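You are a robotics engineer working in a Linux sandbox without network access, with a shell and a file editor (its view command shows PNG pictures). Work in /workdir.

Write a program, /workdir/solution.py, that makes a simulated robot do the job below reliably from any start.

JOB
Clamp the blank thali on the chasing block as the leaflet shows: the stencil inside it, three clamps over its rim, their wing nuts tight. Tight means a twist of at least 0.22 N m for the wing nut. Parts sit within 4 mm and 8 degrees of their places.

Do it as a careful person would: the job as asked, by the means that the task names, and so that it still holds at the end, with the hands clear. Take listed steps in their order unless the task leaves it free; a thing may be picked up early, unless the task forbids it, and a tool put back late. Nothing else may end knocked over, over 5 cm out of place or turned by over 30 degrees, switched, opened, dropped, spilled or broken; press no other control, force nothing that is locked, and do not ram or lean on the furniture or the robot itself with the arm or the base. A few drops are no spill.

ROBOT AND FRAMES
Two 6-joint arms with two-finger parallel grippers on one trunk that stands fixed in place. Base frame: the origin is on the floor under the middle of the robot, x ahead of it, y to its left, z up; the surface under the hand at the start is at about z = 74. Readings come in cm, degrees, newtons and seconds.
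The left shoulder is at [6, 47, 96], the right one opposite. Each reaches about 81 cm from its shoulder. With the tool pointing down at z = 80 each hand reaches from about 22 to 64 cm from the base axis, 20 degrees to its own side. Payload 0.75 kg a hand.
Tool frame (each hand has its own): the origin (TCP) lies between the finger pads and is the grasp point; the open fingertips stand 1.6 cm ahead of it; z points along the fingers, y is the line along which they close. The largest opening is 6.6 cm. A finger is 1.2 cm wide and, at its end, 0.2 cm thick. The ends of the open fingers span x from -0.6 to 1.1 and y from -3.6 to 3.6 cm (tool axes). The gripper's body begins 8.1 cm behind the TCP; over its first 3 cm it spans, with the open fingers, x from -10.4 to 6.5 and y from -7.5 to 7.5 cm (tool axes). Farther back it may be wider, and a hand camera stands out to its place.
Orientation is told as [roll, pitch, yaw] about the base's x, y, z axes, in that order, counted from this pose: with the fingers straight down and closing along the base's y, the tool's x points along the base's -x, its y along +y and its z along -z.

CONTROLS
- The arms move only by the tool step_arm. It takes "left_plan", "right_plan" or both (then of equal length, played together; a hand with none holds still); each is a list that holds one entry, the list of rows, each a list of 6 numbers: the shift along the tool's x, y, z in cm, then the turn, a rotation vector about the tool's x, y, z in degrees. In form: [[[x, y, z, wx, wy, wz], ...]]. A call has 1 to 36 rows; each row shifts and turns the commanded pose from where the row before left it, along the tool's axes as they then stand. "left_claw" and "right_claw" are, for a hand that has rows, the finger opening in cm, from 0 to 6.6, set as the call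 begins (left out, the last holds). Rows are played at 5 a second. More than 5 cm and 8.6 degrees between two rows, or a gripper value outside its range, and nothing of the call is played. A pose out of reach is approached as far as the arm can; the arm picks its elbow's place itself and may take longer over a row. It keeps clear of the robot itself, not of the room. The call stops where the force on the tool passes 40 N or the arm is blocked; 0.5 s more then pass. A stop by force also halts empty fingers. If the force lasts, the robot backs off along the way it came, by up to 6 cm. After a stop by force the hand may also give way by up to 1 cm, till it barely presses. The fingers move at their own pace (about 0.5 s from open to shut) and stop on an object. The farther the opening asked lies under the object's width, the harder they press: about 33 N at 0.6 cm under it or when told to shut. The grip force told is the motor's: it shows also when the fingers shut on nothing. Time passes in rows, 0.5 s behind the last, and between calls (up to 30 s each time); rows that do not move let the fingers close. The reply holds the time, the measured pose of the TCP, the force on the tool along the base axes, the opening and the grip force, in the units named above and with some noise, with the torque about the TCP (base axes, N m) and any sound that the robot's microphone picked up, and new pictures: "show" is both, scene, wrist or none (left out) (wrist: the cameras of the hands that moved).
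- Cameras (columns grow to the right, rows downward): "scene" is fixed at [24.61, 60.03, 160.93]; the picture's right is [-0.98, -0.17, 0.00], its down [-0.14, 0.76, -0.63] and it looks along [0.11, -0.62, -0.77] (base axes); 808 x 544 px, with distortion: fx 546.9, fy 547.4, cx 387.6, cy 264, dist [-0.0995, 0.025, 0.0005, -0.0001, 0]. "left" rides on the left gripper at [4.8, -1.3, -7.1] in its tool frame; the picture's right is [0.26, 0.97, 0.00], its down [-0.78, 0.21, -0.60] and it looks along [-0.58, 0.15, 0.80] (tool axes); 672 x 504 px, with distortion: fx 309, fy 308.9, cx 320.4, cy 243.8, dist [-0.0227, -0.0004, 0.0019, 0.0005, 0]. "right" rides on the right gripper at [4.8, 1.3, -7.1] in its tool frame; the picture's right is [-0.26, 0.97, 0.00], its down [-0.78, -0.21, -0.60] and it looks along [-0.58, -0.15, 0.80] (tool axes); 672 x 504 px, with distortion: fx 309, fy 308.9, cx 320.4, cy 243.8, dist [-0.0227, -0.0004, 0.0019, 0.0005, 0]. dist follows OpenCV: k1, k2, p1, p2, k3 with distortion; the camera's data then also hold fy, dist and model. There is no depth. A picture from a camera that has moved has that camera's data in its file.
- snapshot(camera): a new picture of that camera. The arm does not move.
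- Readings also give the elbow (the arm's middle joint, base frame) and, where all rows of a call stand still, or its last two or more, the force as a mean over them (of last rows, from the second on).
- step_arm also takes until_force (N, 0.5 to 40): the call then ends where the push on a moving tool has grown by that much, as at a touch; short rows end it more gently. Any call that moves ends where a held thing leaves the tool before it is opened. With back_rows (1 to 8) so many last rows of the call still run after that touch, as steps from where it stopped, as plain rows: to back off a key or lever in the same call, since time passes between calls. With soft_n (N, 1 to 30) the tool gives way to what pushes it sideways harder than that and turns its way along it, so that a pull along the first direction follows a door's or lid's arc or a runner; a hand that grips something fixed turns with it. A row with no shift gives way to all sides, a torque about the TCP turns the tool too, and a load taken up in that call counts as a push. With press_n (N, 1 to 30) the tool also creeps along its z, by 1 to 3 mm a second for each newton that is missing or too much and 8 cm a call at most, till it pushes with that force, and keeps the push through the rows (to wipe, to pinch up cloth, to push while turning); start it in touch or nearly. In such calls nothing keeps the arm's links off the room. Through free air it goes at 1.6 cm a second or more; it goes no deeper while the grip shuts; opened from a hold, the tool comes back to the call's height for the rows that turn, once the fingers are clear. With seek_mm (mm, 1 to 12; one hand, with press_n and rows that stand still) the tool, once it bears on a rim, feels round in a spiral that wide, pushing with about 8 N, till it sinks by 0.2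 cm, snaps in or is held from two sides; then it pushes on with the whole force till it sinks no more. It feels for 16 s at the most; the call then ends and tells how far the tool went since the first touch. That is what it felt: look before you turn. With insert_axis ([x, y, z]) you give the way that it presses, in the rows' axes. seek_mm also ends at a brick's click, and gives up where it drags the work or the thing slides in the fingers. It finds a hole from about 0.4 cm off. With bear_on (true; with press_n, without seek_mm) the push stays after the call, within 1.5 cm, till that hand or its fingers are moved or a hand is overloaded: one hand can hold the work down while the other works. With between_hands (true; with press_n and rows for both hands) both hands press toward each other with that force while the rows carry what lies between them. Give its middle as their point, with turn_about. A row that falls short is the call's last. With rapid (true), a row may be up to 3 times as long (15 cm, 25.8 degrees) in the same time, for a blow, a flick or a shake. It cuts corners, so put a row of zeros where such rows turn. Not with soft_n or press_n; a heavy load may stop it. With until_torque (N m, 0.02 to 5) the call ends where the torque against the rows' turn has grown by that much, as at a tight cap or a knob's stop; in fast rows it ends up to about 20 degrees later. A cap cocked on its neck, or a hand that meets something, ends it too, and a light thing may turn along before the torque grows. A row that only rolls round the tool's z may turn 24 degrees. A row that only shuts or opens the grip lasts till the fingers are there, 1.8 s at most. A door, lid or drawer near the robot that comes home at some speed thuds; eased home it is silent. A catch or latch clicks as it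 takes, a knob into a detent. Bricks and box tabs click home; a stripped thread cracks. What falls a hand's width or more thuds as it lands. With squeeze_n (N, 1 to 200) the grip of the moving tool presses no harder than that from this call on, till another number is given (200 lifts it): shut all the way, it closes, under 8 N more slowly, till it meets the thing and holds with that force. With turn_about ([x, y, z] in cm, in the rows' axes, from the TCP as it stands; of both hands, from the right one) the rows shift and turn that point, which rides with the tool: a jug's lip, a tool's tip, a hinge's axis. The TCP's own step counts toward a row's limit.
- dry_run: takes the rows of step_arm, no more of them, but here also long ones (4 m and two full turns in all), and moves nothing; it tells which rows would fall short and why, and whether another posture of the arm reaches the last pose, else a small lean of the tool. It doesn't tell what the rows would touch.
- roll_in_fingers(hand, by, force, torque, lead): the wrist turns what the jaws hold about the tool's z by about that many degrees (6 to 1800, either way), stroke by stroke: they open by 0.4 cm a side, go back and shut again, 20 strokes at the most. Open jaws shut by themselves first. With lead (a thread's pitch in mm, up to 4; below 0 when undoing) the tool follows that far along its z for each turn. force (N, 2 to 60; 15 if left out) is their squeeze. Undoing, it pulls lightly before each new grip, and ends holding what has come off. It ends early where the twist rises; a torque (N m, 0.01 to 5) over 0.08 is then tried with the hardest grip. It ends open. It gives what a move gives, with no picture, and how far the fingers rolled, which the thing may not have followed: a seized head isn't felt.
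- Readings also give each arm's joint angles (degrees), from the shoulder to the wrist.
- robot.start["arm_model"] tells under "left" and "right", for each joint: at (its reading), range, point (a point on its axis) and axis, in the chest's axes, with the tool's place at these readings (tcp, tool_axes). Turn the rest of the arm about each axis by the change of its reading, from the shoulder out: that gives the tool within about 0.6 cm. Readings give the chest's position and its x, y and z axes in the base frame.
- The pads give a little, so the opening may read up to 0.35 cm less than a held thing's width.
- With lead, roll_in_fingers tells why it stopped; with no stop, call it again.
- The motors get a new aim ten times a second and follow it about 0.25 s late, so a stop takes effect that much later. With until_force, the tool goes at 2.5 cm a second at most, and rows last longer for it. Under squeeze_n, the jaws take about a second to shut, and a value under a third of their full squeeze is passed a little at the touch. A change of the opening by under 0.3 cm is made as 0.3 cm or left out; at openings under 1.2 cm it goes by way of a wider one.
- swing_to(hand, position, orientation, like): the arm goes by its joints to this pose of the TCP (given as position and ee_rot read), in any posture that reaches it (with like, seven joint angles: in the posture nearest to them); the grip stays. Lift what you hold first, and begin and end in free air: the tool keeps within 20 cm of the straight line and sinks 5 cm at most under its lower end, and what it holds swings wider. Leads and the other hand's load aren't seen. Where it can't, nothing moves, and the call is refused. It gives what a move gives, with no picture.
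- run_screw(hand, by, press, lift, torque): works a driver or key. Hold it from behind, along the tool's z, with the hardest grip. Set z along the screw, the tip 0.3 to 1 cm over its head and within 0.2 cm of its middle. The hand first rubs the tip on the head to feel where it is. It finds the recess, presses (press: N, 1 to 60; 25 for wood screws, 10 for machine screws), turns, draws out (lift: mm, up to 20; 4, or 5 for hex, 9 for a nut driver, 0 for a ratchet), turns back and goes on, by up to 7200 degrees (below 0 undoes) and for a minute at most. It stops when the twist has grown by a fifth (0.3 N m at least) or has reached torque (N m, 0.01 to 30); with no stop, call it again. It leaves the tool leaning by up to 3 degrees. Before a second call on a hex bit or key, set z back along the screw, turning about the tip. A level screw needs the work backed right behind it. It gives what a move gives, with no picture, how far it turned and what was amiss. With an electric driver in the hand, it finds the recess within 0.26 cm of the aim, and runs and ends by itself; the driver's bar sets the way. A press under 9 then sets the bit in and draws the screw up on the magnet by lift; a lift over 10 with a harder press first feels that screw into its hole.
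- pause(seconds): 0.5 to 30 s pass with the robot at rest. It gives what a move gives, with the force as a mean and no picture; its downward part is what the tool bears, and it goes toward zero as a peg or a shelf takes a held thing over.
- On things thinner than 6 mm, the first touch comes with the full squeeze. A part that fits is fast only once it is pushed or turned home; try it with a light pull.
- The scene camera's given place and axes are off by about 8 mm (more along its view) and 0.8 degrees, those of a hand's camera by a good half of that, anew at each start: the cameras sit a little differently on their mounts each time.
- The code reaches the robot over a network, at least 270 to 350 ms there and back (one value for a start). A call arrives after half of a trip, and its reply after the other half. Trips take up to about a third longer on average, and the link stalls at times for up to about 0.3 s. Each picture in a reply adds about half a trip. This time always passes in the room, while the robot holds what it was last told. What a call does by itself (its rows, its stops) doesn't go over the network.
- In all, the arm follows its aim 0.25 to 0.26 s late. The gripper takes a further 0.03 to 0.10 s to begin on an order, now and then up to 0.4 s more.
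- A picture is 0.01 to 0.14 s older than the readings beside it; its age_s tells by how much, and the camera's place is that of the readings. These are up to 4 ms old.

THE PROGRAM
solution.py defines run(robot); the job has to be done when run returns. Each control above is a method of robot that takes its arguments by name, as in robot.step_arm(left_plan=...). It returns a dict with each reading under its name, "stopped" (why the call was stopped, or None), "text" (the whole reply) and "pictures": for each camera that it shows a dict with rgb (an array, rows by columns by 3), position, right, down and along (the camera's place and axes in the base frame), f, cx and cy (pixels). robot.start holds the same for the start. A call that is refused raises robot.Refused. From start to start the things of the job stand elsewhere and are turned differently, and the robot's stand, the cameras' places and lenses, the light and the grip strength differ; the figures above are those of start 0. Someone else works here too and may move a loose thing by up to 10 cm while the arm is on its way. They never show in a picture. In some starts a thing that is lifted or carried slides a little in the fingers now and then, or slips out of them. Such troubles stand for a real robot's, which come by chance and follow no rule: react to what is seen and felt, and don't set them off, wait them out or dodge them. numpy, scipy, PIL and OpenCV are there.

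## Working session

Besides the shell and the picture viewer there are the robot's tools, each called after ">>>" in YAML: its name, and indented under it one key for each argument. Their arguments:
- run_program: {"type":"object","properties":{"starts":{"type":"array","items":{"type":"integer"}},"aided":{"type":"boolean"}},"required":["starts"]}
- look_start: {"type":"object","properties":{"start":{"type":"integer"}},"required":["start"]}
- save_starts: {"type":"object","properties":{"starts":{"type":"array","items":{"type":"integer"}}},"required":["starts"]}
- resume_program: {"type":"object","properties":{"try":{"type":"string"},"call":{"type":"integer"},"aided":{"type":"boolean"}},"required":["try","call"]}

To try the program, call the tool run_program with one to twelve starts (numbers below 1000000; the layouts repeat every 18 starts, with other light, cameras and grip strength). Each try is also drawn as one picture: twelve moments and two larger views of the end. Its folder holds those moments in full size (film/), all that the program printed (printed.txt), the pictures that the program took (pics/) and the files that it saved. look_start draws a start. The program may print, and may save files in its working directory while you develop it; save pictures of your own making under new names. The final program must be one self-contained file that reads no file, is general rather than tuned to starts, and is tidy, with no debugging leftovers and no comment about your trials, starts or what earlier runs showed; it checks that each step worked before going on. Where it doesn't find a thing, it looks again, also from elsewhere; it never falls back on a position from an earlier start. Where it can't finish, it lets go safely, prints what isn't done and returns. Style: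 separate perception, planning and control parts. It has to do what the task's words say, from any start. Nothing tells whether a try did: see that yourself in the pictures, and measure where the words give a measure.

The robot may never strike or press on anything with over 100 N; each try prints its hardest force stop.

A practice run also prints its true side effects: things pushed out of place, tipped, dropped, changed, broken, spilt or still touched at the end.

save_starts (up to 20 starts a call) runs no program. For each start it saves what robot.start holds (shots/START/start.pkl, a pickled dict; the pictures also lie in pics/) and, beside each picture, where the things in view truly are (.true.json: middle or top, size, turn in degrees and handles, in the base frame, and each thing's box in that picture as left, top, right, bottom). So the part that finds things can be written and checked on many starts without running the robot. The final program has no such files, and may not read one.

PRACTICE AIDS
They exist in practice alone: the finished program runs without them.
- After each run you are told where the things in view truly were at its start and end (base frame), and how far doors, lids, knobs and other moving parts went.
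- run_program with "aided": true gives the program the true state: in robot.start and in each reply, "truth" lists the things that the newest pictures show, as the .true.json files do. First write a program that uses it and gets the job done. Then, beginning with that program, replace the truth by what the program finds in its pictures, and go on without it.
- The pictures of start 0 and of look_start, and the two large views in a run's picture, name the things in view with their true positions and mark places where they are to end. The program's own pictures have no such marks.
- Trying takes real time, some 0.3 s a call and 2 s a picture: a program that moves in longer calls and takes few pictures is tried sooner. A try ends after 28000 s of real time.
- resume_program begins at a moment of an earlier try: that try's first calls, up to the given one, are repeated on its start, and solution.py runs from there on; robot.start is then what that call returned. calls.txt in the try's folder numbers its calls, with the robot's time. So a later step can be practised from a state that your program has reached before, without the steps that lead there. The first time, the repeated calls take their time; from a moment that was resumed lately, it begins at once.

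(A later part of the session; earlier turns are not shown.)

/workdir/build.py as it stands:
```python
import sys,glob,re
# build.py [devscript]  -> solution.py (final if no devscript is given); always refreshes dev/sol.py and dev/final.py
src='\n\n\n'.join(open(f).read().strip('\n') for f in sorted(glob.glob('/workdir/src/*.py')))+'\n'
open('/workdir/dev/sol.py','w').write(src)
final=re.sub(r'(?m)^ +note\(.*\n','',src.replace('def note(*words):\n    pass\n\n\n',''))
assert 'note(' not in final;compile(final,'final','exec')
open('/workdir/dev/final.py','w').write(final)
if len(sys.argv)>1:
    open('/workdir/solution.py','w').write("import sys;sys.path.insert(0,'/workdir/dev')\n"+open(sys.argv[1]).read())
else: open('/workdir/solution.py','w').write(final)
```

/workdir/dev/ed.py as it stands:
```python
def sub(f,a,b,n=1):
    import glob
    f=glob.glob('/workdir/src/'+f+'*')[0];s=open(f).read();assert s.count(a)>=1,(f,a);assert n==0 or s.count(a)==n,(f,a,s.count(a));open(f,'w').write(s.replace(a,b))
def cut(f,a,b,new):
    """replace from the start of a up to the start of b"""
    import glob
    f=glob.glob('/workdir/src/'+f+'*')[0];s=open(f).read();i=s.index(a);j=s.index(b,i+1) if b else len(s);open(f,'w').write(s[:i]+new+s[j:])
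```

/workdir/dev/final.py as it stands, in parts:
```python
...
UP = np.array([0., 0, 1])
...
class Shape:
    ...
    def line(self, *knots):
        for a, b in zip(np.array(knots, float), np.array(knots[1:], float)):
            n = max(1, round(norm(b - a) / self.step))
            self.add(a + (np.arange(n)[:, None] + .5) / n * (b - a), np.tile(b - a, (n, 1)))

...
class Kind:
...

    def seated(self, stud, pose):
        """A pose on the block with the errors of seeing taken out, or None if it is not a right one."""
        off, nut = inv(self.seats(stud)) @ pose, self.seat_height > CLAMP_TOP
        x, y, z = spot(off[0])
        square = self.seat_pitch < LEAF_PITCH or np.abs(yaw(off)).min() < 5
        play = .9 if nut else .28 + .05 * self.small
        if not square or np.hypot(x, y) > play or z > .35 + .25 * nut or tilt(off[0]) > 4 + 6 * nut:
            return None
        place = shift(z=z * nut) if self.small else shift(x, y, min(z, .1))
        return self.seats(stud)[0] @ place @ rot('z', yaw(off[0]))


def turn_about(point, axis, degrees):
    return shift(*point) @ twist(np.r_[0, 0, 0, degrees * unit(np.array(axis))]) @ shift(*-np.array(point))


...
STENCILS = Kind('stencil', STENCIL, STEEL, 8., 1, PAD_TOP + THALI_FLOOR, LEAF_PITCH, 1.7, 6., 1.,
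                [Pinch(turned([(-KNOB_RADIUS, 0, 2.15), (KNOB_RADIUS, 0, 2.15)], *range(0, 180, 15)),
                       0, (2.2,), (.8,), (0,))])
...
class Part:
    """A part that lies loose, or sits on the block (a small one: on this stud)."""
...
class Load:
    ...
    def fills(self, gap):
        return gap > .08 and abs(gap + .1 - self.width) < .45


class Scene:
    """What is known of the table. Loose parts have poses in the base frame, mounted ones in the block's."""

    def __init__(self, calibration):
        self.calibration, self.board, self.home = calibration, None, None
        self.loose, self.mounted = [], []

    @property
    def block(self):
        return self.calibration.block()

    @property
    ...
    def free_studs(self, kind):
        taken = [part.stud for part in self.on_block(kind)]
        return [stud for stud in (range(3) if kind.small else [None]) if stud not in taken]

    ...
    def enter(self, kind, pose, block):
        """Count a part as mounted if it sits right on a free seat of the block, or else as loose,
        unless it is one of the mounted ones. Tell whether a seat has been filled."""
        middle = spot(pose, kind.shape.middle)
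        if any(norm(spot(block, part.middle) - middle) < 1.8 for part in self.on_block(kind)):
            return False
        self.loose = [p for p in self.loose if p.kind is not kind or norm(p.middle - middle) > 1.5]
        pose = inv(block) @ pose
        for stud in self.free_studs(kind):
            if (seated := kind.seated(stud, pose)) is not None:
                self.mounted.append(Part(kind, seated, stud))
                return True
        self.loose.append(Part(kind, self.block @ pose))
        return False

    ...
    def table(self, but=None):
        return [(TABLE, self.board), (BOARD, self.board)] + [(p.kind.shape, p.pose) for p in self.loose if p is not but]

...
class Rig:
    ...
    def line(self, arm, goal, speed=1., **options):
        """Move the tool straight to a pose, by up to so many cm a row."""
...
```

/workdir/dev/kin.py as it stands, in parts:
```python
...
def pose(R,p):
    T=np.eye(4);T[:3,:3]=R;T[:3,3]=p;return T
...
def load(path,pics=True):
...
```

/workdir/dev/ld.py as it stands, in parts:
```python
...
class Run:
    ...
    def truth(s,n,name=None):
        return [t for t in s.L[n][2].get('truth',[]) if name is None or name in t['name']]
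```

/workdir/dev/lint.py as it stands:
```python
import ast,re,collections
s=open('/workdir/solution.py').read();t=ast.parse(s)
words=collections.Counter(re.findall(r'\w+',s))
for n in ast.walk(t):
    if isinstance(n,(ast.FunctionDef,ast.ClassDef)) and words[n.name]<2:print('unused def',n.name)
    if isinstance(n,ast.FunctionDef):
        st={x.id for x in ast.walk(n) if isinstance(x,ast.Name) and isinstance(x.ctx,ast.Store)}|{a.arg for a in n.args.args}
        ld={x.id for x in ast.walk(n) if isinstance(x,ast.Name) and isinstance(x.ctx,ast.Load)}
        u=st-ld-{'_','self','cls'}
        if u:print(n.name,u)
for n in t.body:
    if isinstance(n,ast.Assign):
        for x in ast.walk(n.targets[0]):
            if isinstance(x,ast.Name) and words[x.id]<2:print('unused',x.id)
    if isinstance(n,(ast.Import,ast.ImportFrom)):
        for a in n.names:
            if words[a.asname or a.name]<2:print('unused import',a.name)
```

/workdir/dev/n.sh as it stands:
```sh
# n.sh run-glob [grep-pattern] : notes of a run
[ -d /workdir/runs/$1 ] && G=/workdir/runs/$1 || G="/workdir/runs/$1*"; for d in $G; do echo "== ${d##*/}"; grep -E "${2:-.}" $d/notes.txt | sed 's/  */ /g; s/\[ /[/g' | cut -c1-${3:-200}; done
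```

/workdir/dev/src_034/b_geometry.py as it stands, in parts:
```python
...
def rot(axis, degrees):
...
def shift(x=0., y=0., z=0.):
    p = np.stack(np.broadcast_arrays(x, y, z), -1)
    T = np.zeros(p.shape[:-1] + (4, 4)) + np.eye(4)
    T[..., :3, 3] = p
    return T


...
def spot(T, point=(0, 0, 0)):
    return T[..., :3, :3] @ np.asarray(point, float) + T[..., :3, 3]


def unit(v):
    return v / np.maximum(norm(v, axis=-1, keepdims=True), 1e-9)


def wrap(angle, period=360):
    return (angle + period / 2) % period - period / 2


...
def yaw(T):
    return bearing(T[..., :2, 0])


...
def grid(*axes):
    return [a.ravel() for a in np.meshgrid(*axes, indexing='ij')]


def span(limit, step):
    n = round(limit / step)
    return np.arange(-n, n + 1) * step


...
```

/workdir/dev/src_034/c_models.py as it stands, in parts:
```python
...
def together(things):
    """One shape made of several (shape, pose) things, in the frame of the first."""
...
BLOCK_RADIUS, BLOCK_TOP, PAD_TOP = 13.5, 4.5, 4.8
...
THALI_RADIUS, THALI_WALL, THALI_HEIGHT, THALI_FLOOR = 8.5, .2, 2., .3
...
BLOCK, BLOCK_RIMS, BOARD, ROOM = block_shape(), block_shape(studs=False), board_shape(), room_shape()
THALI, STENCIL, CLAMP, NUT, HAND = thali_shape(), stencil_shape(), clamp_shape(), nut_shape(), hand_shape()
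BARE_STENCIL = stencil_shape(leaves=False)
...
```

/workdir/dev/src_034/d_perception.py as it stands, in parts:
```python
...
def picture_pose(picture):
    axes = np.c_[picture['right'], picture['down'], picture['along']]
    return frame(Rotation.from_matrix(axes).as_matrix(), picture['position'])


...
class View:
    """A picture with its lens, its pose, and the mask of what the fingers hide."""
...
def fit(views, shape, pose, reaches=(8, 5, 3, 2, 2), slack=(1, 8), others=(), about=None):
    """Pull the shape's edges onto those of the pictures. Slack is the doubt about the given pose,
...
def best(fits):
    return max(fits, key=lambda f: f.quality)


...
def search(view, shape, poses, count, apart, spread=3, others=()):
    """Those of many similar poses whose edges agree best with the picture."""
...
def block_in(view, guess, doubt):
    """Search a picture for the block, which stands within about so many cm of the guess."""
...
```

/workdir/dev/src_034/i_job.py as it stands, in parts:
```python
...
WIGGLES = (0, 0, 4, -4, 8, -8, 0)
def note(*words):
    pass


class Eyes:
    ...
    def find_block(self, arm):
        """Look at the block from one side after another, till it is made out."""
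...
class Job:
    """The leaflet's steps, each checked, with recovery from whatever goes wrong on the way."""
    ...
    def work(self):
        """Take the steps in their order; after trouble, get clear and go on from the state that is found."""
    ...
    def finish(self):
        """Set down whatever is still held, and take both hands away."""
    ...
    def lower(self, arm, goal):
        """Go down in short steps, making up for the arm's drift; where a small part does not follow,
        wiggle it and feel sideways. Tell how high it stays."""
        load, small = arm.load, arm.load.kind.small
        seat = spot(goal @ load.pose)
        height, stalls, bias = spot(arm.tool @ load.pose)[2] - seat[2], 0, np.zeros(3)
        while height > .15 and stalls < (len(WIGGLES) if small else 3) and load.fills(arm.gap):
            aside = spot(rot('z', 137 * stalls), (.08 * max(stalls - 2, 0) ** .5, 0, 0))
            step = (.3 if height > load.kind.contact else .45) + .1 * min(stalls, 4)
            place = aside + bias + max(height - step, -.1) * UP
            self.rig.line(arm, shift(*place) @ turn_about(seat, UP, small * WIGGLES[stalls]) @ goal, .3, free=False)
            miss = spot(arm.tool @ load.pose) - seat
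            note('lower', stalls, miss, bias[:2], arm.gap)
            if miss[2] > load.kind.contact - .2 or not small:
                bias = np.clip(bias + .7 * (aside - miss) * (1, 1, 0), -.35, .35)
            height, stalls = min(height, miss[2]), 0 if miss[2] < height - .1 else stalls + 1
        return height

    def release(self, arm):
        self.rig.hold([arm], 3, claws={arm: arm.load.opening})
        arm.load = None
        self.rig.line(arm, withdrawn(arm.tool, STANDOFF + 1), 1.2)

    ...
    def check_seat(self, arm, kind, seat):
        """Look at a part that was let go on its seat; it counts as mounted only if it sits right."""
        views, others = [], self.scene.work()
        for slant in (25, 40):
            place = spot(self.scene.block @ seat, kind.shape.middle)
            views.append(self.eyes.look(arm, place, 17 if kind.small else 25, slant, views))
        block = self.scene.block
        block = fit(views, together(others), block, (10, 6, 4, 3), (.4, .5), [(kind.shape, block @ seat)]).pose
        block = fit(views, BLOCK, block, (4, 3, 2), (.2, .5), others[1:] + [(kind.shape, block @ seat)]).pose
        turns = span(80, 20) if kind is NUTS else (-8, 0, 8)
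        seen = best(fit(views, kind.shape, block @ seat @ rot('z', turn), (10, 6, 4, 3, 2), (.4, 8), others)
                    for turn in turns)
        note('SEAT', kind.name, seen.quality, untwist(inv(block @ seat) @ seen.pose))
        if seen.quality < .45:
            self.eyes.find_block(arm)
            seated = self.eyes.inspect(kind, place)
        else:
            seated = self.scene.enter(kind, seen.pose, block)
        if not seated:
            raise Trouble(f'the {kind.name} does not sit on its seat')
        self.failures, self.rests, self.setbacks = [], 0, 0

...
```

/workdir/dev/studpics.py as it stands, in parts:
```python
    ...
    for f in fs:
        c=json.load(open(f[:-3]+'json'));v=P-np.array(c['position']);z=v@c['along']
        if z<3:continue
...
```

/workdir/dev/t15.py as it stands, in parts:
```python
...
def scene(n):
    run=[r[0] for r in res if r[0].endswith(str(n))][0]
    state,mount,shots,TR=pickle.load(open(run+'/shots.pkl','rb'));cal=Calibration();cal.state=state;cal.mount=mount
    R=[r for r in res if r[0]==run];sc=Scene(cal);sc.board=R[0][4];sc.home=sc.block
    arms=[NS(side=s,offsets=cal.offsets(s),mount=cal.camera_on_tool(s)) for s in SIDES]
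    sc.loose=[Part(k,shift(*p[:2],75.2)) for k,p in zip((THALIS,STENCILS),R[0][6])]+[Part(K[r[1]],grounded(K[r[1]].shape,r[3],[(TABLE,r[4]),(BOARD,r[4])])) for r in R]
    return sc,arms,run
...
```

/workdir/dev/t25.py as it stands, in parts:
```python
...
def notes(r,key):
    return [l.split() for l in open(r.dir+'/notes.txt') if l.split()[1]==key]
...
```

View /workdir/view/g.png

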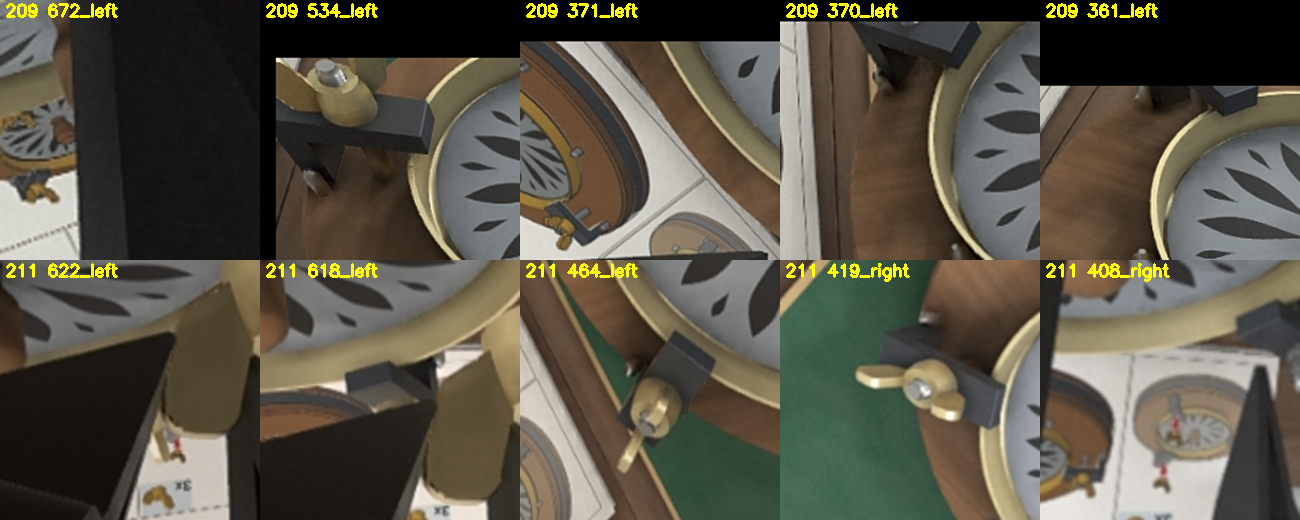

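```bash
cd /workdir; for d in runs/033_start1{56,60,63,69,71,73,77} runs/032_start1{56,58}; do awk -v d=$(basename $d) '/PLAN stencil/{p=1;o=""} /PLAN clamp/{exit} p&&/ lower /{gsub(/[\[\]]/," ");o=o" | "$4" "$5" "$6} p&&/ aim /{gsub(/[\[\]]/," ");a=$8" "$9" "$10" tilt "$11" "$12} END{print d,a,o}' $d/notes.txt; done | cut -c1-250
cd dev; cat > a_tmp.py <<'E'
from t25 import *
import glob,json,os
def views_of(g,lo,hi):
    d=glob.glob(f'/workdir/runs/{g}')[0]
    for f in sorted(glob.glob(f'{d}/pics/*_left.png')+glob.glob(f'{d}/pics/*_right.png'),key=lambda f:int(os.path.basename(f).split('_')[0])):
        n=int(os.path.basename(f).split('_')[0])
        if lo<=n<=hi:
            c=json.load(open(f[:-3]+'json'));c['rgb']=cv2.imread(f)[...,::-1]
            yield os.path.basename(f),View(c,picture_pose(c))
for name,v in views_of('035_start212',75,135):
    b=block_in(v,shift(42.3,-6.6,75.2),5)
    if b.quality<.5 or b.count<120:continue
    B=b.pose
    t=fit([v],THALI,B@shift(z=PAD_TOP),(10,6,4,3,2),((.4,.4,.03),(.1,.1,1)))
    s=best(fit([v],STENCIL,B@shift(z=PAD_TOP+THALI_FLOOR)@rot('z',k),(10,6,4,3,2),((.4,.4,.03),(.1,.1,4)),[(THALI,t.pose)]) for k in range(0,30,6))
    print(name,round(b.quality,2),b.count,'thali',round(t.quality,2),(spot(t.pose)-spot(B))[:2].round(2),'stencil',round(s.quality,2),s.count,(spot(s.pose)-spot(B))[:2].round(2),flush=True)
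E
python3 a_tmp.py
```

```text
033_start156 0.02 0.11 2.49 tilt 0.24 0.11  | -0. 0.01 2.26 | -0.05 0.01 1.97 | 0.03 -0.06 1.69 | -0. -0.05 1.21 | 0.05 0.02 0.75 | -0.04 -0. 0.28 | -0.07 0.08 0.2 | 0.13 0.14 0.3 | 0.13 0.12 0.19
033_start160 0.09 -0.15 2.51 tilt 0.25 0.15  | 0.1 -0.06 2.04 | 0.14 0.03 1.74 | 0.06 0.1 1.68 | -0.16 0.04 0.97 | -0.05 -0.08 0.43 | 0.08 -0.08 0.25 | 0.1 -0.05 0.21 | 0.15 0.07 0.21 | 0.16 0.08 0.2
033_start163 -0.05 0.11 2.42 tilt 0.12 0.02  | 0.14 -0.18 2.28 | 0. 0.09 2.06 | -0.01 0.17 1.97 | -0. 0.04 1.68 | 0.02 0.04 1.45 | 0.03 0.04 1.27 | -0.04 -0.03 0.96 | -0.02 -0.03 0.76 | -0.02 -0.05 0.56 | -0.07 0.03 0.25 | 0.03 0.06 0.18 | 0.04 0.06 
033_start169 0.1 0.03 2.69 tilt -0.47 -0.13  | 0.03 -0.02 2.21 | -0.04 -0.07 1.83 | -0.05 -0.06 1.4 | 0.04 0.02 0.82 | 0.06 0.02 0.19 | 0.08 0.1 0.13
033_start171 -0.01 -0. 2.47 tilt -0.42 -0.06  | -0.01 -0.11 2.06 | 0.17 0.07 1.74 | -0.09 0.03 1.37 | -0.03 -0.07 0.76 | -0.09 -0.2 0.24 | 0.13 0.18 0.15
033_start173 -0.02 0.03 2.39 tilt 0.02 -0.6  | -0.02 -0.01 2.03 | 0.01 0.1 1.71 | 0.06 -0.03 1.36 | -0.09 -0.15 0.55 | 0.07 0.02 0.19 | 0.04 0.07 0.18 | 0.03 0.08 0.16 | 0.01 0.09 0.12
033_start177 0.02 -0.11 2.41 tilt -0.22 -0.02  | -0.15 0.05 1.95 | 0.15 0.03 1.66 | -0.15 0.04 1.16 | 0.11 -0.03 0.75 | 0.28 0.16 0.8 | -0.16 -0.19 0.18 | -0.13 -0.03 0.18 | 0.12 0.02 0.16 | 0.12 0.01 0.12
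032_start156 0.11 -0.05 2.33 tilt -0.42 0.55  | -0.1 -0.01 1.82 | 0.08 0.21 1.8 | -0.08 -0.13 1.24 | 0.03 -0.15 1.09 | 0.05 0.04 0.97 | -0.01 0.15 0.9 | -0.06 -0.13 0.33 | 0.1 -0.01 0.28 | 0.09 0.05 0.29 | 0.1 0.16 0.46
032_start158 -0.03 -0.05 2.47 tilt 0.22 -0.13  | 0.2 0.19 2.28 | -0.2 -0.19 1.81 | 0.06 0.17 1.6 | -0.09 -0.05 0.99 | 0.03 0.02 0.74 | -0.05 -0.02 0.25 | 0.05 0.04 0.17 | 0.07 0.05 0.14
105_left.png 0.7 173 thali 0.83 [ 0.32 -0.91] stencil 0.57 40 [0.36 0.22]
128_right.png 0.53 416 thali 0.91 [-0.37  0.3 ] stencil 0.06 474 [-0.12  0.  ]
132_right.png 0.65 480 thali 0.6 [-0.46  0.13] stencil 0.28 294 [-0.05 -1.  ]
```

```bash
cd /workdir; grep -v "step_arm$" runs/035_start21[0245]/calls.txt runs/034_start20[67]/calls.txt | cut -c1-220 | head -20; head -3 runs/035_start212/calls.txt; ls runs/035_start212/pics | grep png | sed -n 30,50p | tr '\n' ' '
```

```text
1 3.3 s step_arm
2 5.8 s step_arm
3 8.3 s step_arm
047_right.png 048_right.png 050_right.png 051_right.png 053_right.png 054_right.png 056_right.png 057_right.png 059_right.png 062_left.png 063_left.png 064_left.png 066_left.png 067_left.png 068_left.png 070_left.png 071_left.png 072_left.png 074_left.png 078_left.png 080_left.png 
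```

```bash
cd /workdir/dev; cat > a_tmp.py <<'E'
from t25 import *
import glob,json,os
d='/workdir/runs/035_start212'
fs=sorted(glob.glob(f'{d}/pics/*_left.png')+glob.glob(f'{d}/pics/*_right.png'),key=lambda f:int(os.path.basename(f).split('_')[0]))
C=np.array([42.4,-6.6,80])
W=together([(BLOCK,np.eye(4)),(THALI,shift(z=4.85)),(BARE_STENCIL,shift(z=5.2))])
k=0
for f in fs:
    n=int(os.path.basename(f).split('_')[0])
    c=json.load(open(f[:-3]+'json'));w=C-c['position']
    if n<95 or norm(w)<17 or unit(w)@c['along']<.93:continue
    c['rgb']=cv2.imread(f)[...,::-1];v=View(c,picture_pose(c))
    v.hidden=(cv2.dilate(((cv2.GaussianBlur(c['rgb'],(0,0),3).max(-1)<75)&(np.arange(504)[:,None]>130)).astype(np.uint8),np.ones((7,7)))).astype(np.uint8)
    G=shift(42.4,-6.6,75.2)@shift(*grid(span(3,.4),span(3,.4),span(1.2,.6)))
    r=best(fit([v],together([(BLOCK_RIMS,np.eye(4)),(THALI,shift(z=4.85))]),g,(16,12,8,5,3,2),(2,4)) for g in search(v,THALI,G@shift(z=4.85),4,1.)@shift(z=-4.85))
    oth=[(THALI,r.pose@shift(z=4.85))]
    b=best(fit([v],BLOCK,r.pose@rot('z',a),(8,5,3,2,2),(.5,4),oth) for a in range(0,120,8));B=b.pose
    t=fit([v],THALI,B@shift(z=4.9),(8,6,4,3,2),((.4,.4,.05),(.2,.2,1)))
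    s=best(fit([v],STENCIL,B@shift(z=5.25)@rot('z',a),(8,6,4,3,2),((.4,.4,.05),(.2,.2,4)),[(THALI,t.pose)]) for a in (0,15))
    if b.quality>.55 and s.quality>.5:
        print(os.path.basename(f),round(b.quality,2),b.count,'yaw',round(wrap(yaw(B),120)),'thali',round(t.quality,2),(spot(t.pose)-spot(B))[:2].round(2),'stencil',round(s.quality,2),s.count,(spot(s.pose)-spot(B))[:2].round(2),norm((spot(s.pose)-spot(B))[:2]).round(2),flush=True)
E
timeout 500 python3 a_tmp.py
```

```text
156_right.png 0.76 265 yaw 7 thali 0.94 [-0.29  0.39] stencil 0.95 388 [-0.22  0.23] 0.32
157_right.png 0.84 316 yaw 5 thali 0.94 [-0.52  0.15] stencil 0.95 466 [-0.52  0.01] 0.52
164_right.png 0.73 270 yaw 8 thali 0.92 [-0.39  0.28] stencil 0.9 490 [-0.35  0.1 ] 0.37
177_right.png 0.77 140 yaw 7 thali 0.81 [-0.39  0.29] stencil 0.89 73 [-0.26  0.32] 0.41
180_right.png 0.7 149 yaw 8 thali 0.82 [-0.42  0.67] stencil 0.88 117 [-0.27  0.3 ] 0.4
198_right.png 0.71 287 yaw 7 thali 0.92 [-0.33  0.2 ] stencil 0.94 412 [-0.26  0.07] 0.27
209_right.png 0.77 174 yaw 7 thali 0.75 [-0.14  0.25] stencil 0.93 230 [-0.3   0.14] 0.33
219_right.png 0.66 278 yaw 8 thali 0.89 [-0.4   0.27] stencil 0.91 400 [-0.37  0.1 ] 0.38
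221_right.png 0.74 181 yaw 7 thali 0.84 [-0.2  0.4] stencil 0.86 69 [-0.12  0.26] 0.29
223_right.png 0.67 170 yaw 7 thali 0.79 [-0.29  0.45] stencil 0.9 185 [-0.16  0.34] 0.37
281_right.png 0.82 177 yaw 6 thali 0.85 [-0.26  0.59] stencil 0.82 114 [-0.11  0.42] 0.44
284_right.png 0.67 67 yaw 8 thali 0.73 [-0.13  0.33] stencil 0.74 213 [-0.04  0.15] 0.16
289_right.png 0.7 60 yaw 7 thali 0.8 [-0.24  0.42] stencil 0.77 198 [-0.13  0.62] 0.63
342_right.png 0.81 156 yaw -49 thali 0.67 [-0.19 -0.03] stencil 0.91 240 [-0.54  0.2 ] 0.58
360_right.png 0.65 194 yaw -20 thali 0.8 [-0.56 -0.2 ] stencil 0.94 453 [-0.8  -0.09] 0.81
528_right.png 0.7 261 yaw 8 thali 0.7 [-0.14  0.22] stencil 0.93 384 [-0.18  0.57] 0.6
556_left.png 0.69 245 yaw 6 thali 0.85 [-0.51  0.27] stencil 0.91 273 [-0.4   0.43] 0.59
560_left.png 0.61 171 yaw 14 thali 0.41 [-0.29 -0.13] stencil 0.53 270 [-0.38  0.05] 0.39
651_left.png 0.65 107 yaw 0 thali 0.43 [-0.43 -0.15] stencil 0.56 287 [-0.41  0.22] 0.46
701_left.png 0.55 245 yaw 9 thali 0.86 [0.11 0.05] stencil 0.94 439 [0.24 0.23] 0.33
```

```bash
cd /workdir/dev; cat > a_tmp2.py <<'E'
from ed import *
cut('i','''        """Go down in short steps, making up''','''    def release(''','''        """Go down in short steps, making up for the arm's drift; where a small part does not follow,
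        wiggle it and feel sideways. A large one is not pressed, as it would slide. Tell how high it stays."""
        load, small = arm.load, arm.load.kind.small
        seat, floor = spot(goal @ load.pose), -.1 if small else .15
        height, stalls, bias = spot(arm.tool @ load.pose)[2] - seat[2], 0, np.zeros(3)
        while stalls < (len(WIGGLES) if small else 4) and load.fills(arm.gap):
            aside = spot(rot('z', 137 * stalls), (.08 * small * max(stalls - 2, 0) ** .5, 0, 0))
            step = (.3 if height > load.kind.contact else .45) + .1 * min(stalls, 4)
            place = aside + bias + max(height - step, floor) * UP
            self.rig.line(arm, shift(*place) @ turn_about(seat, UP, small * WIGGLES[stalls]) @ goal, .3, free=False)
            miss = spot(arm.tool @ load.pose) - seat
            note('lower', stalls, miss, bias[:2], arm.gap)
            if miss[2] > load.kind.contact - .2 or not small:
                bias = np.clip(bias + .7 * (aside - miss) * (1, 1, 0), -.35, .35)
            height, stalls = min(height, miss[2]), 0 if miss[2] < height - .1 else stalls + 1
            if height < floor + .25 and (small or norm(miss[:2]) < .1):
                break
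        return height

''')
sub('c','''    def seated(self, stud, pose):
        """A pose on the block with the errors of seeing taken out, or None if it is not a right one."""
''','''    def seated(self, stud, pose, play):
        """A pose on the block with the errors of seeing taken out, or None if it is not a right one.
        A large part may lie off the middle by the play; a small one is held there by its stud."""
''')
sub('c','''play = .9 if nut else .28 + .05 * self.small''','''play = .9 if nut else .33 if self.small else play''')
sub('e','''kind.seated(stud, pose))''','''kind.seated(stud, pose, self.play))''')
sub('e','''    """What is known of the table. Loose parts have poses in the base frame, mounted ones in the block's."""
''','''    """What is known of the table. Loose parts have poses in the base frame, mounted ones in the block's."""
    LEAST_PLAY, MOST_PLAY = .21, .3
''')
sub('e','''        self.loose, self.mounted = [], []
''','''        self.loose, self.mounted, self.play = [], [], self.LEAST_PLAY
''')
sub('e','''                self.mounted.append(Part(kind, seated, stud))
''','''                self.mounted.append(Part(kind, seated, stud))
                self.play = self.LEAST_PLAY
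''')
sub('i','''        if not seated:
''','''        if not seated:
            self.scene.play = min(self.scene.play + .03, Scene.MOST_PLAY)
''')
E
python3 a_tmp2.py; cat > x4.py <<'E'
from dbg import *
sol.LOUD=('CRASH','END')
@guarded
def run(robot,note):
    job=robot.job=Job(robot);step=job.step
    job.step=lambda:bool(job.scene.free_studs(STENCILS)) and step()
    job.work();job.eyes.find_block(job.arms[0]);job.finish()
    note('END',round(time.process_time()))
E
cd ..; python3 build.py dev/x4.py; awk 'length>120' dev/final.py; grep -n "def lower" -A24 src/i_job.py | tail -8; cat dev/t23.py
```

```text
420-                break
421-        return height
422-
423-    def release(self, arm):
424-        self.rig.hold([arm], 3, claws={arm: arm.load.opening})
425-        arm.load = None
426-        self.rig.line(arm, withdrawn(arm.tool, STANDOFF + 1), 1.2)
427-
from ld import *
import sys
for d in sorted(glob.glob(f'/workdir/runs/{sys.argv[1]}*')):
    if not glob.glob(d+'/calls.txt'):continue
    r=Run(d.split('/')[-1]);N=open(d+'/notes.txt').read().replace('[',' ').replace(']',' ').splitlines();out=d[-8:]
    for i,l in enumerate(N):
        w=l.split()
        if w[1]=='SEAT' and w[2] in('thali','stencil'):
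            n=int(w[0]);j=r.at(n);B=j.scene.block
            low=[x.split() for x in N[:i] if ' lower ' in x][-1];aim=[x.split() for x in N[:i] if ' aim ' in x][-1]
            T={t['name']:np.array(t['centre']) for t in r.truth(n)};t=[v for k,v in T.items() if w[2] in k][0]-T['chasing block']
            j2=r.at(n+1);p=[p for p in j2.scene.mounted if p.kind.name==w[2]]
            seen=(B[:3,:3]@spot(p[0].pose))[:2].round(2) if p else None
            out+=f' | {w[2][:3]} low {low[3]},{low[4]},{low[5]} seen {seen} true {t[:2].round(1)}'
    print(out)
```

>>> run_program:
  starts: [212,214,207,171,173,156,201,146,137]
  aided: true

```text
start 212: the program ran to its end; ended at 329 s after 99 calls; force stops 0; side effects: none; picture: runs/036_start212/film.png
truly, at the start (base frame, cm): chasing block middle [42.3, -6.6, 79.9], turned -90.0 degrees; blank brass thali middle [45.3, 28.5, 76.2], turned -101.0 degrees; leaf stencil middle [47.5, -31.6, 76.9], turned -90.0 degrees; step clamp middle [24.9, -33.0, 75.0], turned -109.0 degrees; step clamp middle [32.1, -28.2, 76.8], turned 0.0 degrees; step clamp middle [36.4, -37.7, 75.8], turned -90.0 degrees; wing nut middle [24.8, 18.7, 75.2], turned 54.0 degrees; wing nut middle [29.3, 30.6, 75.0], turned -32.0 degrees; wing nut middle [25.2, 10.4, 74.8], turned 85.0 degrees; chasing set board middle [41.8, -6.6, 76.2], turned -90.0 degrees; chasing block leaflet middle [70.5, -2.1, 87.3], turned -90.0 degrees
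truly, at the end (base frame, cm): chasing block middle [42.3, -6.6, 79.9], turned -90.0 degrees; blank brass thali middle [42.2, -6.5, 81.0], turned -161.0 degrees; leaf stencil middle [42.2, -6.5, 82.0], turned -60.0 degrees; step clamp middle [24.9, -33.0, 75.0], turned -109.0 degrees; step clamp middle [32.1, -28.2, 76.8], turned 0.0 degrees; step clamp middle [36.4, -37.7, 75.8], turned -90.0 degrees; chasing set board middle [41.8, -6.6, 76.2], turned -90.0 degrees
99 END 26

start 214: the program ran to its end; ended at 311 s after 96 calls; force stops 0; side effects: none; picture: runs/036_start214/film.png
truly, at the start (base frame, cm): chasing block middle [45.8, -0.2, 79.9], turned -91.0 degrees; blank brass thali middle [50.1, 25.2, 76.2], turned -91.0 degrees; leaf stencil middle [55.3, -33.6, 76.9], turned -175.0 degrees; step clamp middle [41.6, -17.4, 75.8], turned 23.0 degrees; step clamp middle [41.4, -30.8, 75.8], turned -11.0 degrees; step clamp middle [32.5, -33.7, 76.8], turned -89.0 degrees; wing nut middle [43.4, 37.5, 74.9], turned 71.0 degrees; wing nut middle [34.6, 18.1, 76.0], turned -90.0 degrees; wing nut middle [28.3, 16.4, 74.8], turned -112.0 degrees; chasing set board middle [45.3, -0.2, 76.2], turned -91.0 degrees
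truly, at the end (base frame, cm): chasing block middle [45.8, -0.2, 79.9], turned -91.0 degrees; blank brass thali middle [45.7, -0.2, 81.0], turned -131.0 degrees; leaf stencil middle [45.7, -0.4, 82.0], turned -120.0 degrees; step clamp middle [41.6, -17.4, 75.8], turned 23.0 degrees; step clamp middle [41.4, -30.8, 75.8], turned -11.0 degrees; step clamp middle [32.5, -33.7, 76.8], turned -89.0 degrees; wing nut middle [43.4, 37.5, 74.9], turned 71.0 degrees; wing nut middle [34.6, 18.1, 76.0], turned -90.0 degrees; wing nut middle [28.3, 16.4, 74.8], turned -112.0 degrees
96 END 26

start 207: the program ran to its end; ended at 336 s after 105 calls; force stops 0; side effects: none; picture: runs/036_start207/film.png
truly, at the start (base frame, cm): chasing block middle [37.1, -5.4, 79.9], turned -90.0 degrees; blank brass thali middle [41.1, 20.1, 76.2], turned -90.0 degrees; leaf stencil middle [42.4, -30.4, 76.9], turned -90.0 degrees; step clamp middle [20.2, -23.0, 74.6], turned 91.0 degrees; step clamp middle [23.5, -30.9, 76.8], turned -136.0 degrees; step clamp middle [30.5, -34.3, 76.8], turned 54.0 degrees; wing nut middle [24.3, 29.6, 76.0], turned -46.0 degrees; wing nut middle [28.5, 23.9, 75.9], turned -22.0 degrees; wing nut middle [23.3, 18.7, 75.9], turned -156.0 degrees; chasing set board middle [36.6, -5.4, 76.2], turned -90.0 degrees; chasing block leaflet middle [64.7, -7.4, 87.3], turned -88.0 degrees
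truly, at the end (base frame, cm): chasing block middle [37.1, -5.4, 79.9], turned -90.0 degrees; blank brass thali middle [37.1, -5.2, 81.0], turned -129.0 degrees; leaf stencil middle [37.0, -5.4, 82.0], turned -61.0 degrees; step clamp middle [25.2, -35.6, 76.8], turned -133.0 degrees; step clamp middle [30.5, -34.3, 76.8], turned 54.0 degrees; wing nut middle [24.3, 29.6, 76.0], turned -46.0 degrees; wing nut middle [28.5, 23.9, 75.9], turned -22.0 degrees; wing nut middle [23.3, 18.7, 75.9], turned -156.0 degrees; chasing set board middle [36.6, -5.4, 76.2], turned -90.0 degrees
105 END 29

start 171: the program ran to its end; ended at 339 s after 98 calls; force stops 0; side effects: none; picture: runs/036_start171/film.png
truly, at the start (base frame, cm): chasing block middle [37.1, -5.4, 79.9], turned -90.0 degrees; blank brass thali middle [41.1, 20.1, 76.2], turned -90.0 degrees; leaf stencil middle [42.4, -30.4, 76.9], turned -90.0 degrees; step clamp middle [20.2, -23.0, 74.6], turned 91.0 degrees; step clamp middle [23.5, -30.9, 76.8], turned -136.0 degrees; step clamp middle [30.5, -34.3, 76.8], turned 54.0 degrees; wing nut middle [24.3, 29.6, 76.0], turned -46.0 degrees; wing nut middle [28.5, 23.9, 75.9], turned -22.0 degrees; wing nut middle [23.2, 18.7, 75.9], turned -156.0 degrees; chasing set board middle [36.6, -5.4, 76.2], turned -90.0 degrees; chasing block leaflet middle [64.7, -7.4, 87.3], turned -88.0 degrees
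truly, at the end (base frame, cm): chasing block middle [37.1, -5.4, 79.9], turned -90.0 degrees; blank brass thali middle [37.1, -5.3, 81.0], turned -120.0 degrees; leaf stencil middle [37.1, -5.4, 82.0], turned -60.0 degrees; step clamp middle [20.2, -23.0, 74.6], turned 91.0 degrees; step clamp middle [23.5, -30.9, 76.8], turned -136.0 degrees; step clamp middle [30.2, -31.9, 76.2], turned 63.0 degrees; wing nut middle [24.3, 29.6, 76.0], turned -46.0 degrees; wing nut middle [28.5, 23.9, 75.9], turned -22.0 degrees; wing nut middle [23.2, 18.7, 75.9], turned -156.0 degrees; chasing set board middle [36.6, -5.4, 76.2], turned -90.0 degrees
98 END 27

start 173: the program ran to its end; ended at 324 s after 97 calls; force stops 0; side effects: none; picture: runs/036_start173/film.png
truly, at the start (base frame, cm): chasing block middle [52.1, -5.4, 79.9], turned -90.0 degrees; blank brass thali middle [56.8, 29.9, 76.2], turned 39.0 degrees; leaf stencil middle [58.1, -34.3, 76.9], turned 83.0 degrees; step clamp middle [36.2, -23.0, 76.0], turned -170.0 degrees; step clamp middle [38.3, -30.2, 75.8], turned -86.0 degrees; step clamp middle [45.1, -44.7, 74.6], turned 109.0 degrees; wing nut middle [34.2, 30.7, 74.8], turned -60.0 degrees; wing nut middle [35.3, 24.1, 74.8], turned -93.0 degrees; wing nut middle [34.5, -1.8, 74.9], turned 31.0 degrees; chasing set board middle [51.6, -5.4, 76.2], turned -90.0 degrees
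truly, at the end (base frame, cm): chasing block middle [52.1, -5.4, 79.9], turned -90.0 degrees; blank brass thali middle [52.1, -5.4, 81.0], turned -44.0 degrees; leaf stencil middle [52.2, -5.4, 82.0], turned 120.0 degrees; step clamp middle [36.2, -23.0, 76.0], turned -170.0 degrees; step clamp middle [38.3, -30.2, 75.8], turned -86.0 degrees; step clamp middle [45.1, -44.7, 74.6], turned 109.0 degrees; wing nut middle [35.3, 24.1, 74.8], turned -93.0 degrees; wing nut middle [34.5, -1.8, 74.9], turned 31.0 degrees
97 END 26

start 156: the program ran to its end; ended at 347 s after 111 calls; force stops 0; side effects: none; picture: runs/036_start156/film.png
truly, at the start (base frame, cm): chasing block middle [57.1, -0.4, 79.9], turned -90.0 degrees; blank brass thali middle [62.6, 28.8, 76.2], turned 79.0 degrees; leaf stencil middle [63.2, -34.4, 76.9], turned 166.0 degrees; step clamp middle [39.1, 0.8, 74.6], turned -67.0 degrees; step clamp middle [39.6, -27.5, 75.2], turned -18.0 degrees; step clamp middle [42.3, -37.0, 74.6], turned 146.0 degrees; wing nut middle [43.6, 31.6, 76.0], turned 134.0 degrees; wing nut middle [44.6, 24.2, 76.0], turned 27.0 degrees; wing nut middle [40.7, 16.7, 75.0], turned 61.0 degrees; chasing set board middle [56.6, -0.4, 76.2], turned -90.0 degrees
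truly, at the end (base frame, cm): chasing block middle [57.1, -0.4, 79.9], turned -90.0 degrees; blank brass thali middle [57.1, -0.4, 81.0], turned 31.0 degrees; leaf stencil middle [57.1, -0.4, 82.0], turned 151.0 degrees; step clamp middle [39.1, 0.8, 74.6], turned -67.0 degrees; step clamp middle [39.6, -27.5, 75.2], turned -18.0 degrees; step clamp middle [42.3, -37.0, 74.6], turned 146.0 degrees; wing nut middle [44.6, 24.2, 76.0], turned 27.0 degrees; wing nut middle [40.7, 16.7, 75.0], turned 61.0 degrees
111 END 25

start 201: the program ran to its end; ended at 382 s after 115 calls; force stops 0; side effects: none; picture: runs/036_start201/film.png
truly, at the start (base frame, cm): chasing block middle [52.1, -5.4, 79.9], turned -90.0 degrees; blank brass thali middle [56.1, 20.1, 76.2], turned -90.0 degrees; leaf stencil middle [57.4, -30.4, 76.9], turned -90.0 degrees; step clamp middle [48.0, -44.8, 75.0], turned 30.0 degrees; step clamp middle [36.1, -34.0, 75.1], turned 148.0 degrees; step clamp middle [38.7, -23.5, 76.8], turned 145.0 degrees; wing nut middle [35.7, 21.2, 75.0], turned 128.0 degrees; wing nut middle [43.8, 19.6, 75.9], turned 118.0 degrees; wing nut middle [35.3, 29.4, 75.0], turned -173.0 degrees; chasing set board middle [51.6, -5.4, 76.2], turned -90.0 degrees
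truly, at the end (base frame, cm): chasing block middle [52.1, -5.4, 79.9], turned -90.0 degrees; blank brass thali middle [52.2, -5.5, 81.0], turned -139.0 degrees; leaf stencil middle [52.0, -5.4, 82.0], turned -30.0 degrees; step clamp middle [48.0, -44.8, 75.0], turned 30.0 degrees; step clamp middle [36.1, -34.0, 75.1], turned 148.0 degrees; step clamp middle [38.7, -23.5, 76.8], turned 145.0 degrees; wing nut middle [35.7, 21.2, 75.0], turned 128.0 degrees; wing nut middle [43.8, 19.6, 75.9], turned 118.0 degrees; wing nut middle [35.3, 29.4, 75.0], turned -173.0 degrees
115 END 37

start 146: the program ran to its end; ended at 331 s after 100 calls; force stops 0; side effects: none; picture: runs/036_start146/film.png
truly, at the start (base frame, cm): chasing block middle [52.1, -5.4, 79.9], turned -90.0 degrees; blank brass thali middle [56.1, 20.1, 76.2], turned -90.0 degrees; leaf stencil middle [57.4, -30.4, 76.9], turned -90.0 degrees; step clamp middle [36.7, -23.6, 75.1], turned -173.0 degrees; step clamp middle [35.8, -40.4, 75.1], turned -116.0 degrees; step clamp middle [45.9, -42.5, 75.2], turned 72.0 degrees; wing nut middle [35.5, 27.9, 75.0], turned 177.0 degrees; wing nut middle [34.7, 19.2, 74.9], turned 10.0 degrees; wing nut middle [40.3, 20.1, 75.9], turned 88.0 degrees; chasing set board middle [51.6, -5.4, 76.2], turned -90.0 degrees
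truly, at the end (base frame, cm): chasing block middle [52.1, -5.4, 79.9], turned -90.0 degrees; blank brass thali middle [52.1, -5.3, 81.0], turned -137.0 degrees; leaf stencil middle [52.1, -5.4, 82.0], turned -60.0 degrees; step clamp middle [36.7, -23.6, 75.1], turned -173.0 degrees; step clamp middle [35.8, -40.4, 75.1], turned -116.0 degrees; step clamp middle [45.9, -42.5, 75.2], turned 72.0 degrees; wing nut middle [40.3, 20.1, 75.9], turned 88.0 degrees
100 END 26

start 137: the program ran to its end; ended at 417 s after 125 calls; force stops 0; side effects: none; picture: runs/036_start137/film.png
truly, at the start (base frame, cm): chasing block middle [52.1, -5.4, 79.9], turned -90.0 degrees; blank brass thali middle [56.8, 29.9, 76.2], turned 39.0 degrees; leaf stencil middle [58.1, -34.3, 76.9], turned 83.0 degrees; step clamp middle [36.2, -23.0, 76.0], turned -170.0 degrees; step clamp middle [38.3, -30.2, 75.8], turned -86.0 degrees; step clamp middle [45.1, -44.7, 74.6], turned 109.0 degrees; wing nut middle [34.2, 30.7, 74.8], turned -60.0 degrees; wing nut middle [35.3, 24.1, 74.8], turned -93.0 degrees; wing nut middle [34.5, -1.8, 74.9], turned 31.0 degrees; chasing set board middle [51.6, -5.4, 76.2], turned -90.0 degrees
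truly, at the end (base frame, cm): chasing block middle [52.1, -5.4, 79.9], turned -90.0 degrees; blank brass thali middle [52.2, -5.3, 81.0], turned -40.0 degrees; leaf stencil middle [52.1, -5.4, 82.0], turned 90.0 degrees; step clamp middle [36.1, -23.0, 76.0], turned -170.0 degrees; step clamp middle [38.3, -30.2, 75.8], turned -86.0 degrees; step clamp middle [45.1, -44.7, 74.6], turned 109.0 degrees; wing nut middle [34.2, 30.7, 74.8], turned -60.0 degrees; wing nut middle [35.3, 24.1, 74.8], turned -93.0 degrees; wing nut middle [34.5, -1.8, 74.9], turned 31.0 degrees
125 END 35
```

```bash
cd /workdir/dev; python3 t23.py 036 | cut -c1-220; cd ..; sh dev/n.sh 036 'TROUBLE' 100 | grep -B1 TROUB; cd dev; cat > a_tmp.py <<'E'
from t25 import *
for g in ('036_start207','036_start171'):
    r=Run(g);last=None;print(g,[(l[0],l[2]) for l in notes(r,'PLAN')])
    for n in range(40,len(r.L)):
        rep=r.L[n][2]
        if not rep.get('pictures'):continue
        T=sorted((t['name'][:9],*t['centre']) for t in r.truth(n) if 'clamp' in t['name'] or 'sten' in t['name'])
        new=[t for t in T if last is None or t not in last]
        last=(last or set())|set(T)
        if new and n<85:print(n,new,'R',rep['right_position'])
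E
python3 a_tmp.py | cut -c1-220
```

```text
start137 | tha low 0.04,0.,0.45 seen [0.05 0.16] true [0.1 0.1] | ste low -0.06,-0.01,0.16 seen None true [0. 0.]
start146 | tha low -0.08,0.01,0.27 seen [0.02 0.12] true [0.  0.1] | ste low 0.01,0.07,0.18 seen None true [0. 0.]
start156 | tha low 0.07,0.04,0.6 seen [0.02 0.07] true [0. 0.] | ste low -0.03,-0.02,0.21 seen None true [0. 0.]
start171 | tha low -0.05,-0.06,0.06 seen [-0.1  -0.02] true [-0.1  0. ] | ste low 0.05,-0.02,0.16 seen None true [0. 0.]
start173 | tha low -0.02,-0.03,0. seen [-0.04 -0.12] true [ 0.  -0.1] | ste low -0.,-0.06,0.26 seen None true [0.1 0. ]
start201 | tha low 0.03,0.08,0.13 seen [ 0.11 -0.05] true [ 0.1 -0.1] | ste low -0.04,-0.01,0.25 seen None true [-0.1  0. ]
start207 | tha low -0.01,0.01,0.53 seen [-0.01  0.15] true [0.  0.2] | ste low -0.04,0.03,0.19 seen None true [-0.1  0. ]
start212 | tha low 0.03,0.04,0.28 seen [-0.12  0.15] true [-0.1  0.1] | ste low 0.03,0.03,0.33 seen None true [-0.1  0.1]
start214 | tha low -0.03,-0.02,0.19 seen [-0.05  0.04] true [-0.1  0. ] | ste low -0.08,-0.05,0.3 seen None true [-0.1 -0.2]
== 036_start137
83 TROUBLE Trouble('stopped on the way: stopped in row 7 (right hand): the held thing left the tool;
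--
== 036_start201
75 TROUBLE Trouble('the stencil is no longer there')
036_start207 [('52', 'thali'), ('78', 'stencil')]
40 [('leaf sten', 42.4, -30.4, 76.9), ('step clam', 20.2, -23.0, 74.6), ('step clam', 25.2, -35.6, 76.8), ('step clam', 30.5, -34.3, 76.8)] R [28.64, -36.2, 83.94]
036_start171 [('52', 'thali'), ('69', 'stencil')]
40 [('leaf sten', 42.4, -30.4, 76.9), ('step clam', 20.2, -23.0, 74.6), ('step clam', 23.5, -30.9, 76.8), ('step clam', 30.2, -31.9, 76.2)] R [28.86, -35.31, 82.69]
76 [('leaf sten', 42.3, -30.5, 82.4)] R [41.88, -30.74, 83.69]
77 [('leaf sten', 37.6, -5.5, 88.0)] R [37.31, -6.44, 89.34]
80 [('leaf sten', 37.1, -5.4, 84.3)] R [36.82, -6.37, 85.64]
```

```bash
cd /workdir && python3 build.py && python3 dev/lint.py; awk 'length>120' solution.py | head; wc solution.py src/*.py; cp solution.py dev/final_037.py; rm -rf dev/src_037; cp -r src dev/src_037; ls
```

```text
unused def __getitem__
  2343  14066 113591 solution.py
    22    121    803 src/a_head.py
   119    506   3838 src/b_geometry.py
   386   2345  17394 src/c_models.py
   251   1538  12592 src/d_perception.py
   354   2318  17895 src/e_finding.py
   110    759   5527 src/f_planning.py
   352   2484  19239 src/g_tasks.py
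   192   1030   9202 src/h_control.py
   568   3140  29261 src/i_job.py
  4697  28307 229342 total
build.py
dev
pics
runs
shots
solution.py
src
start0
view
```

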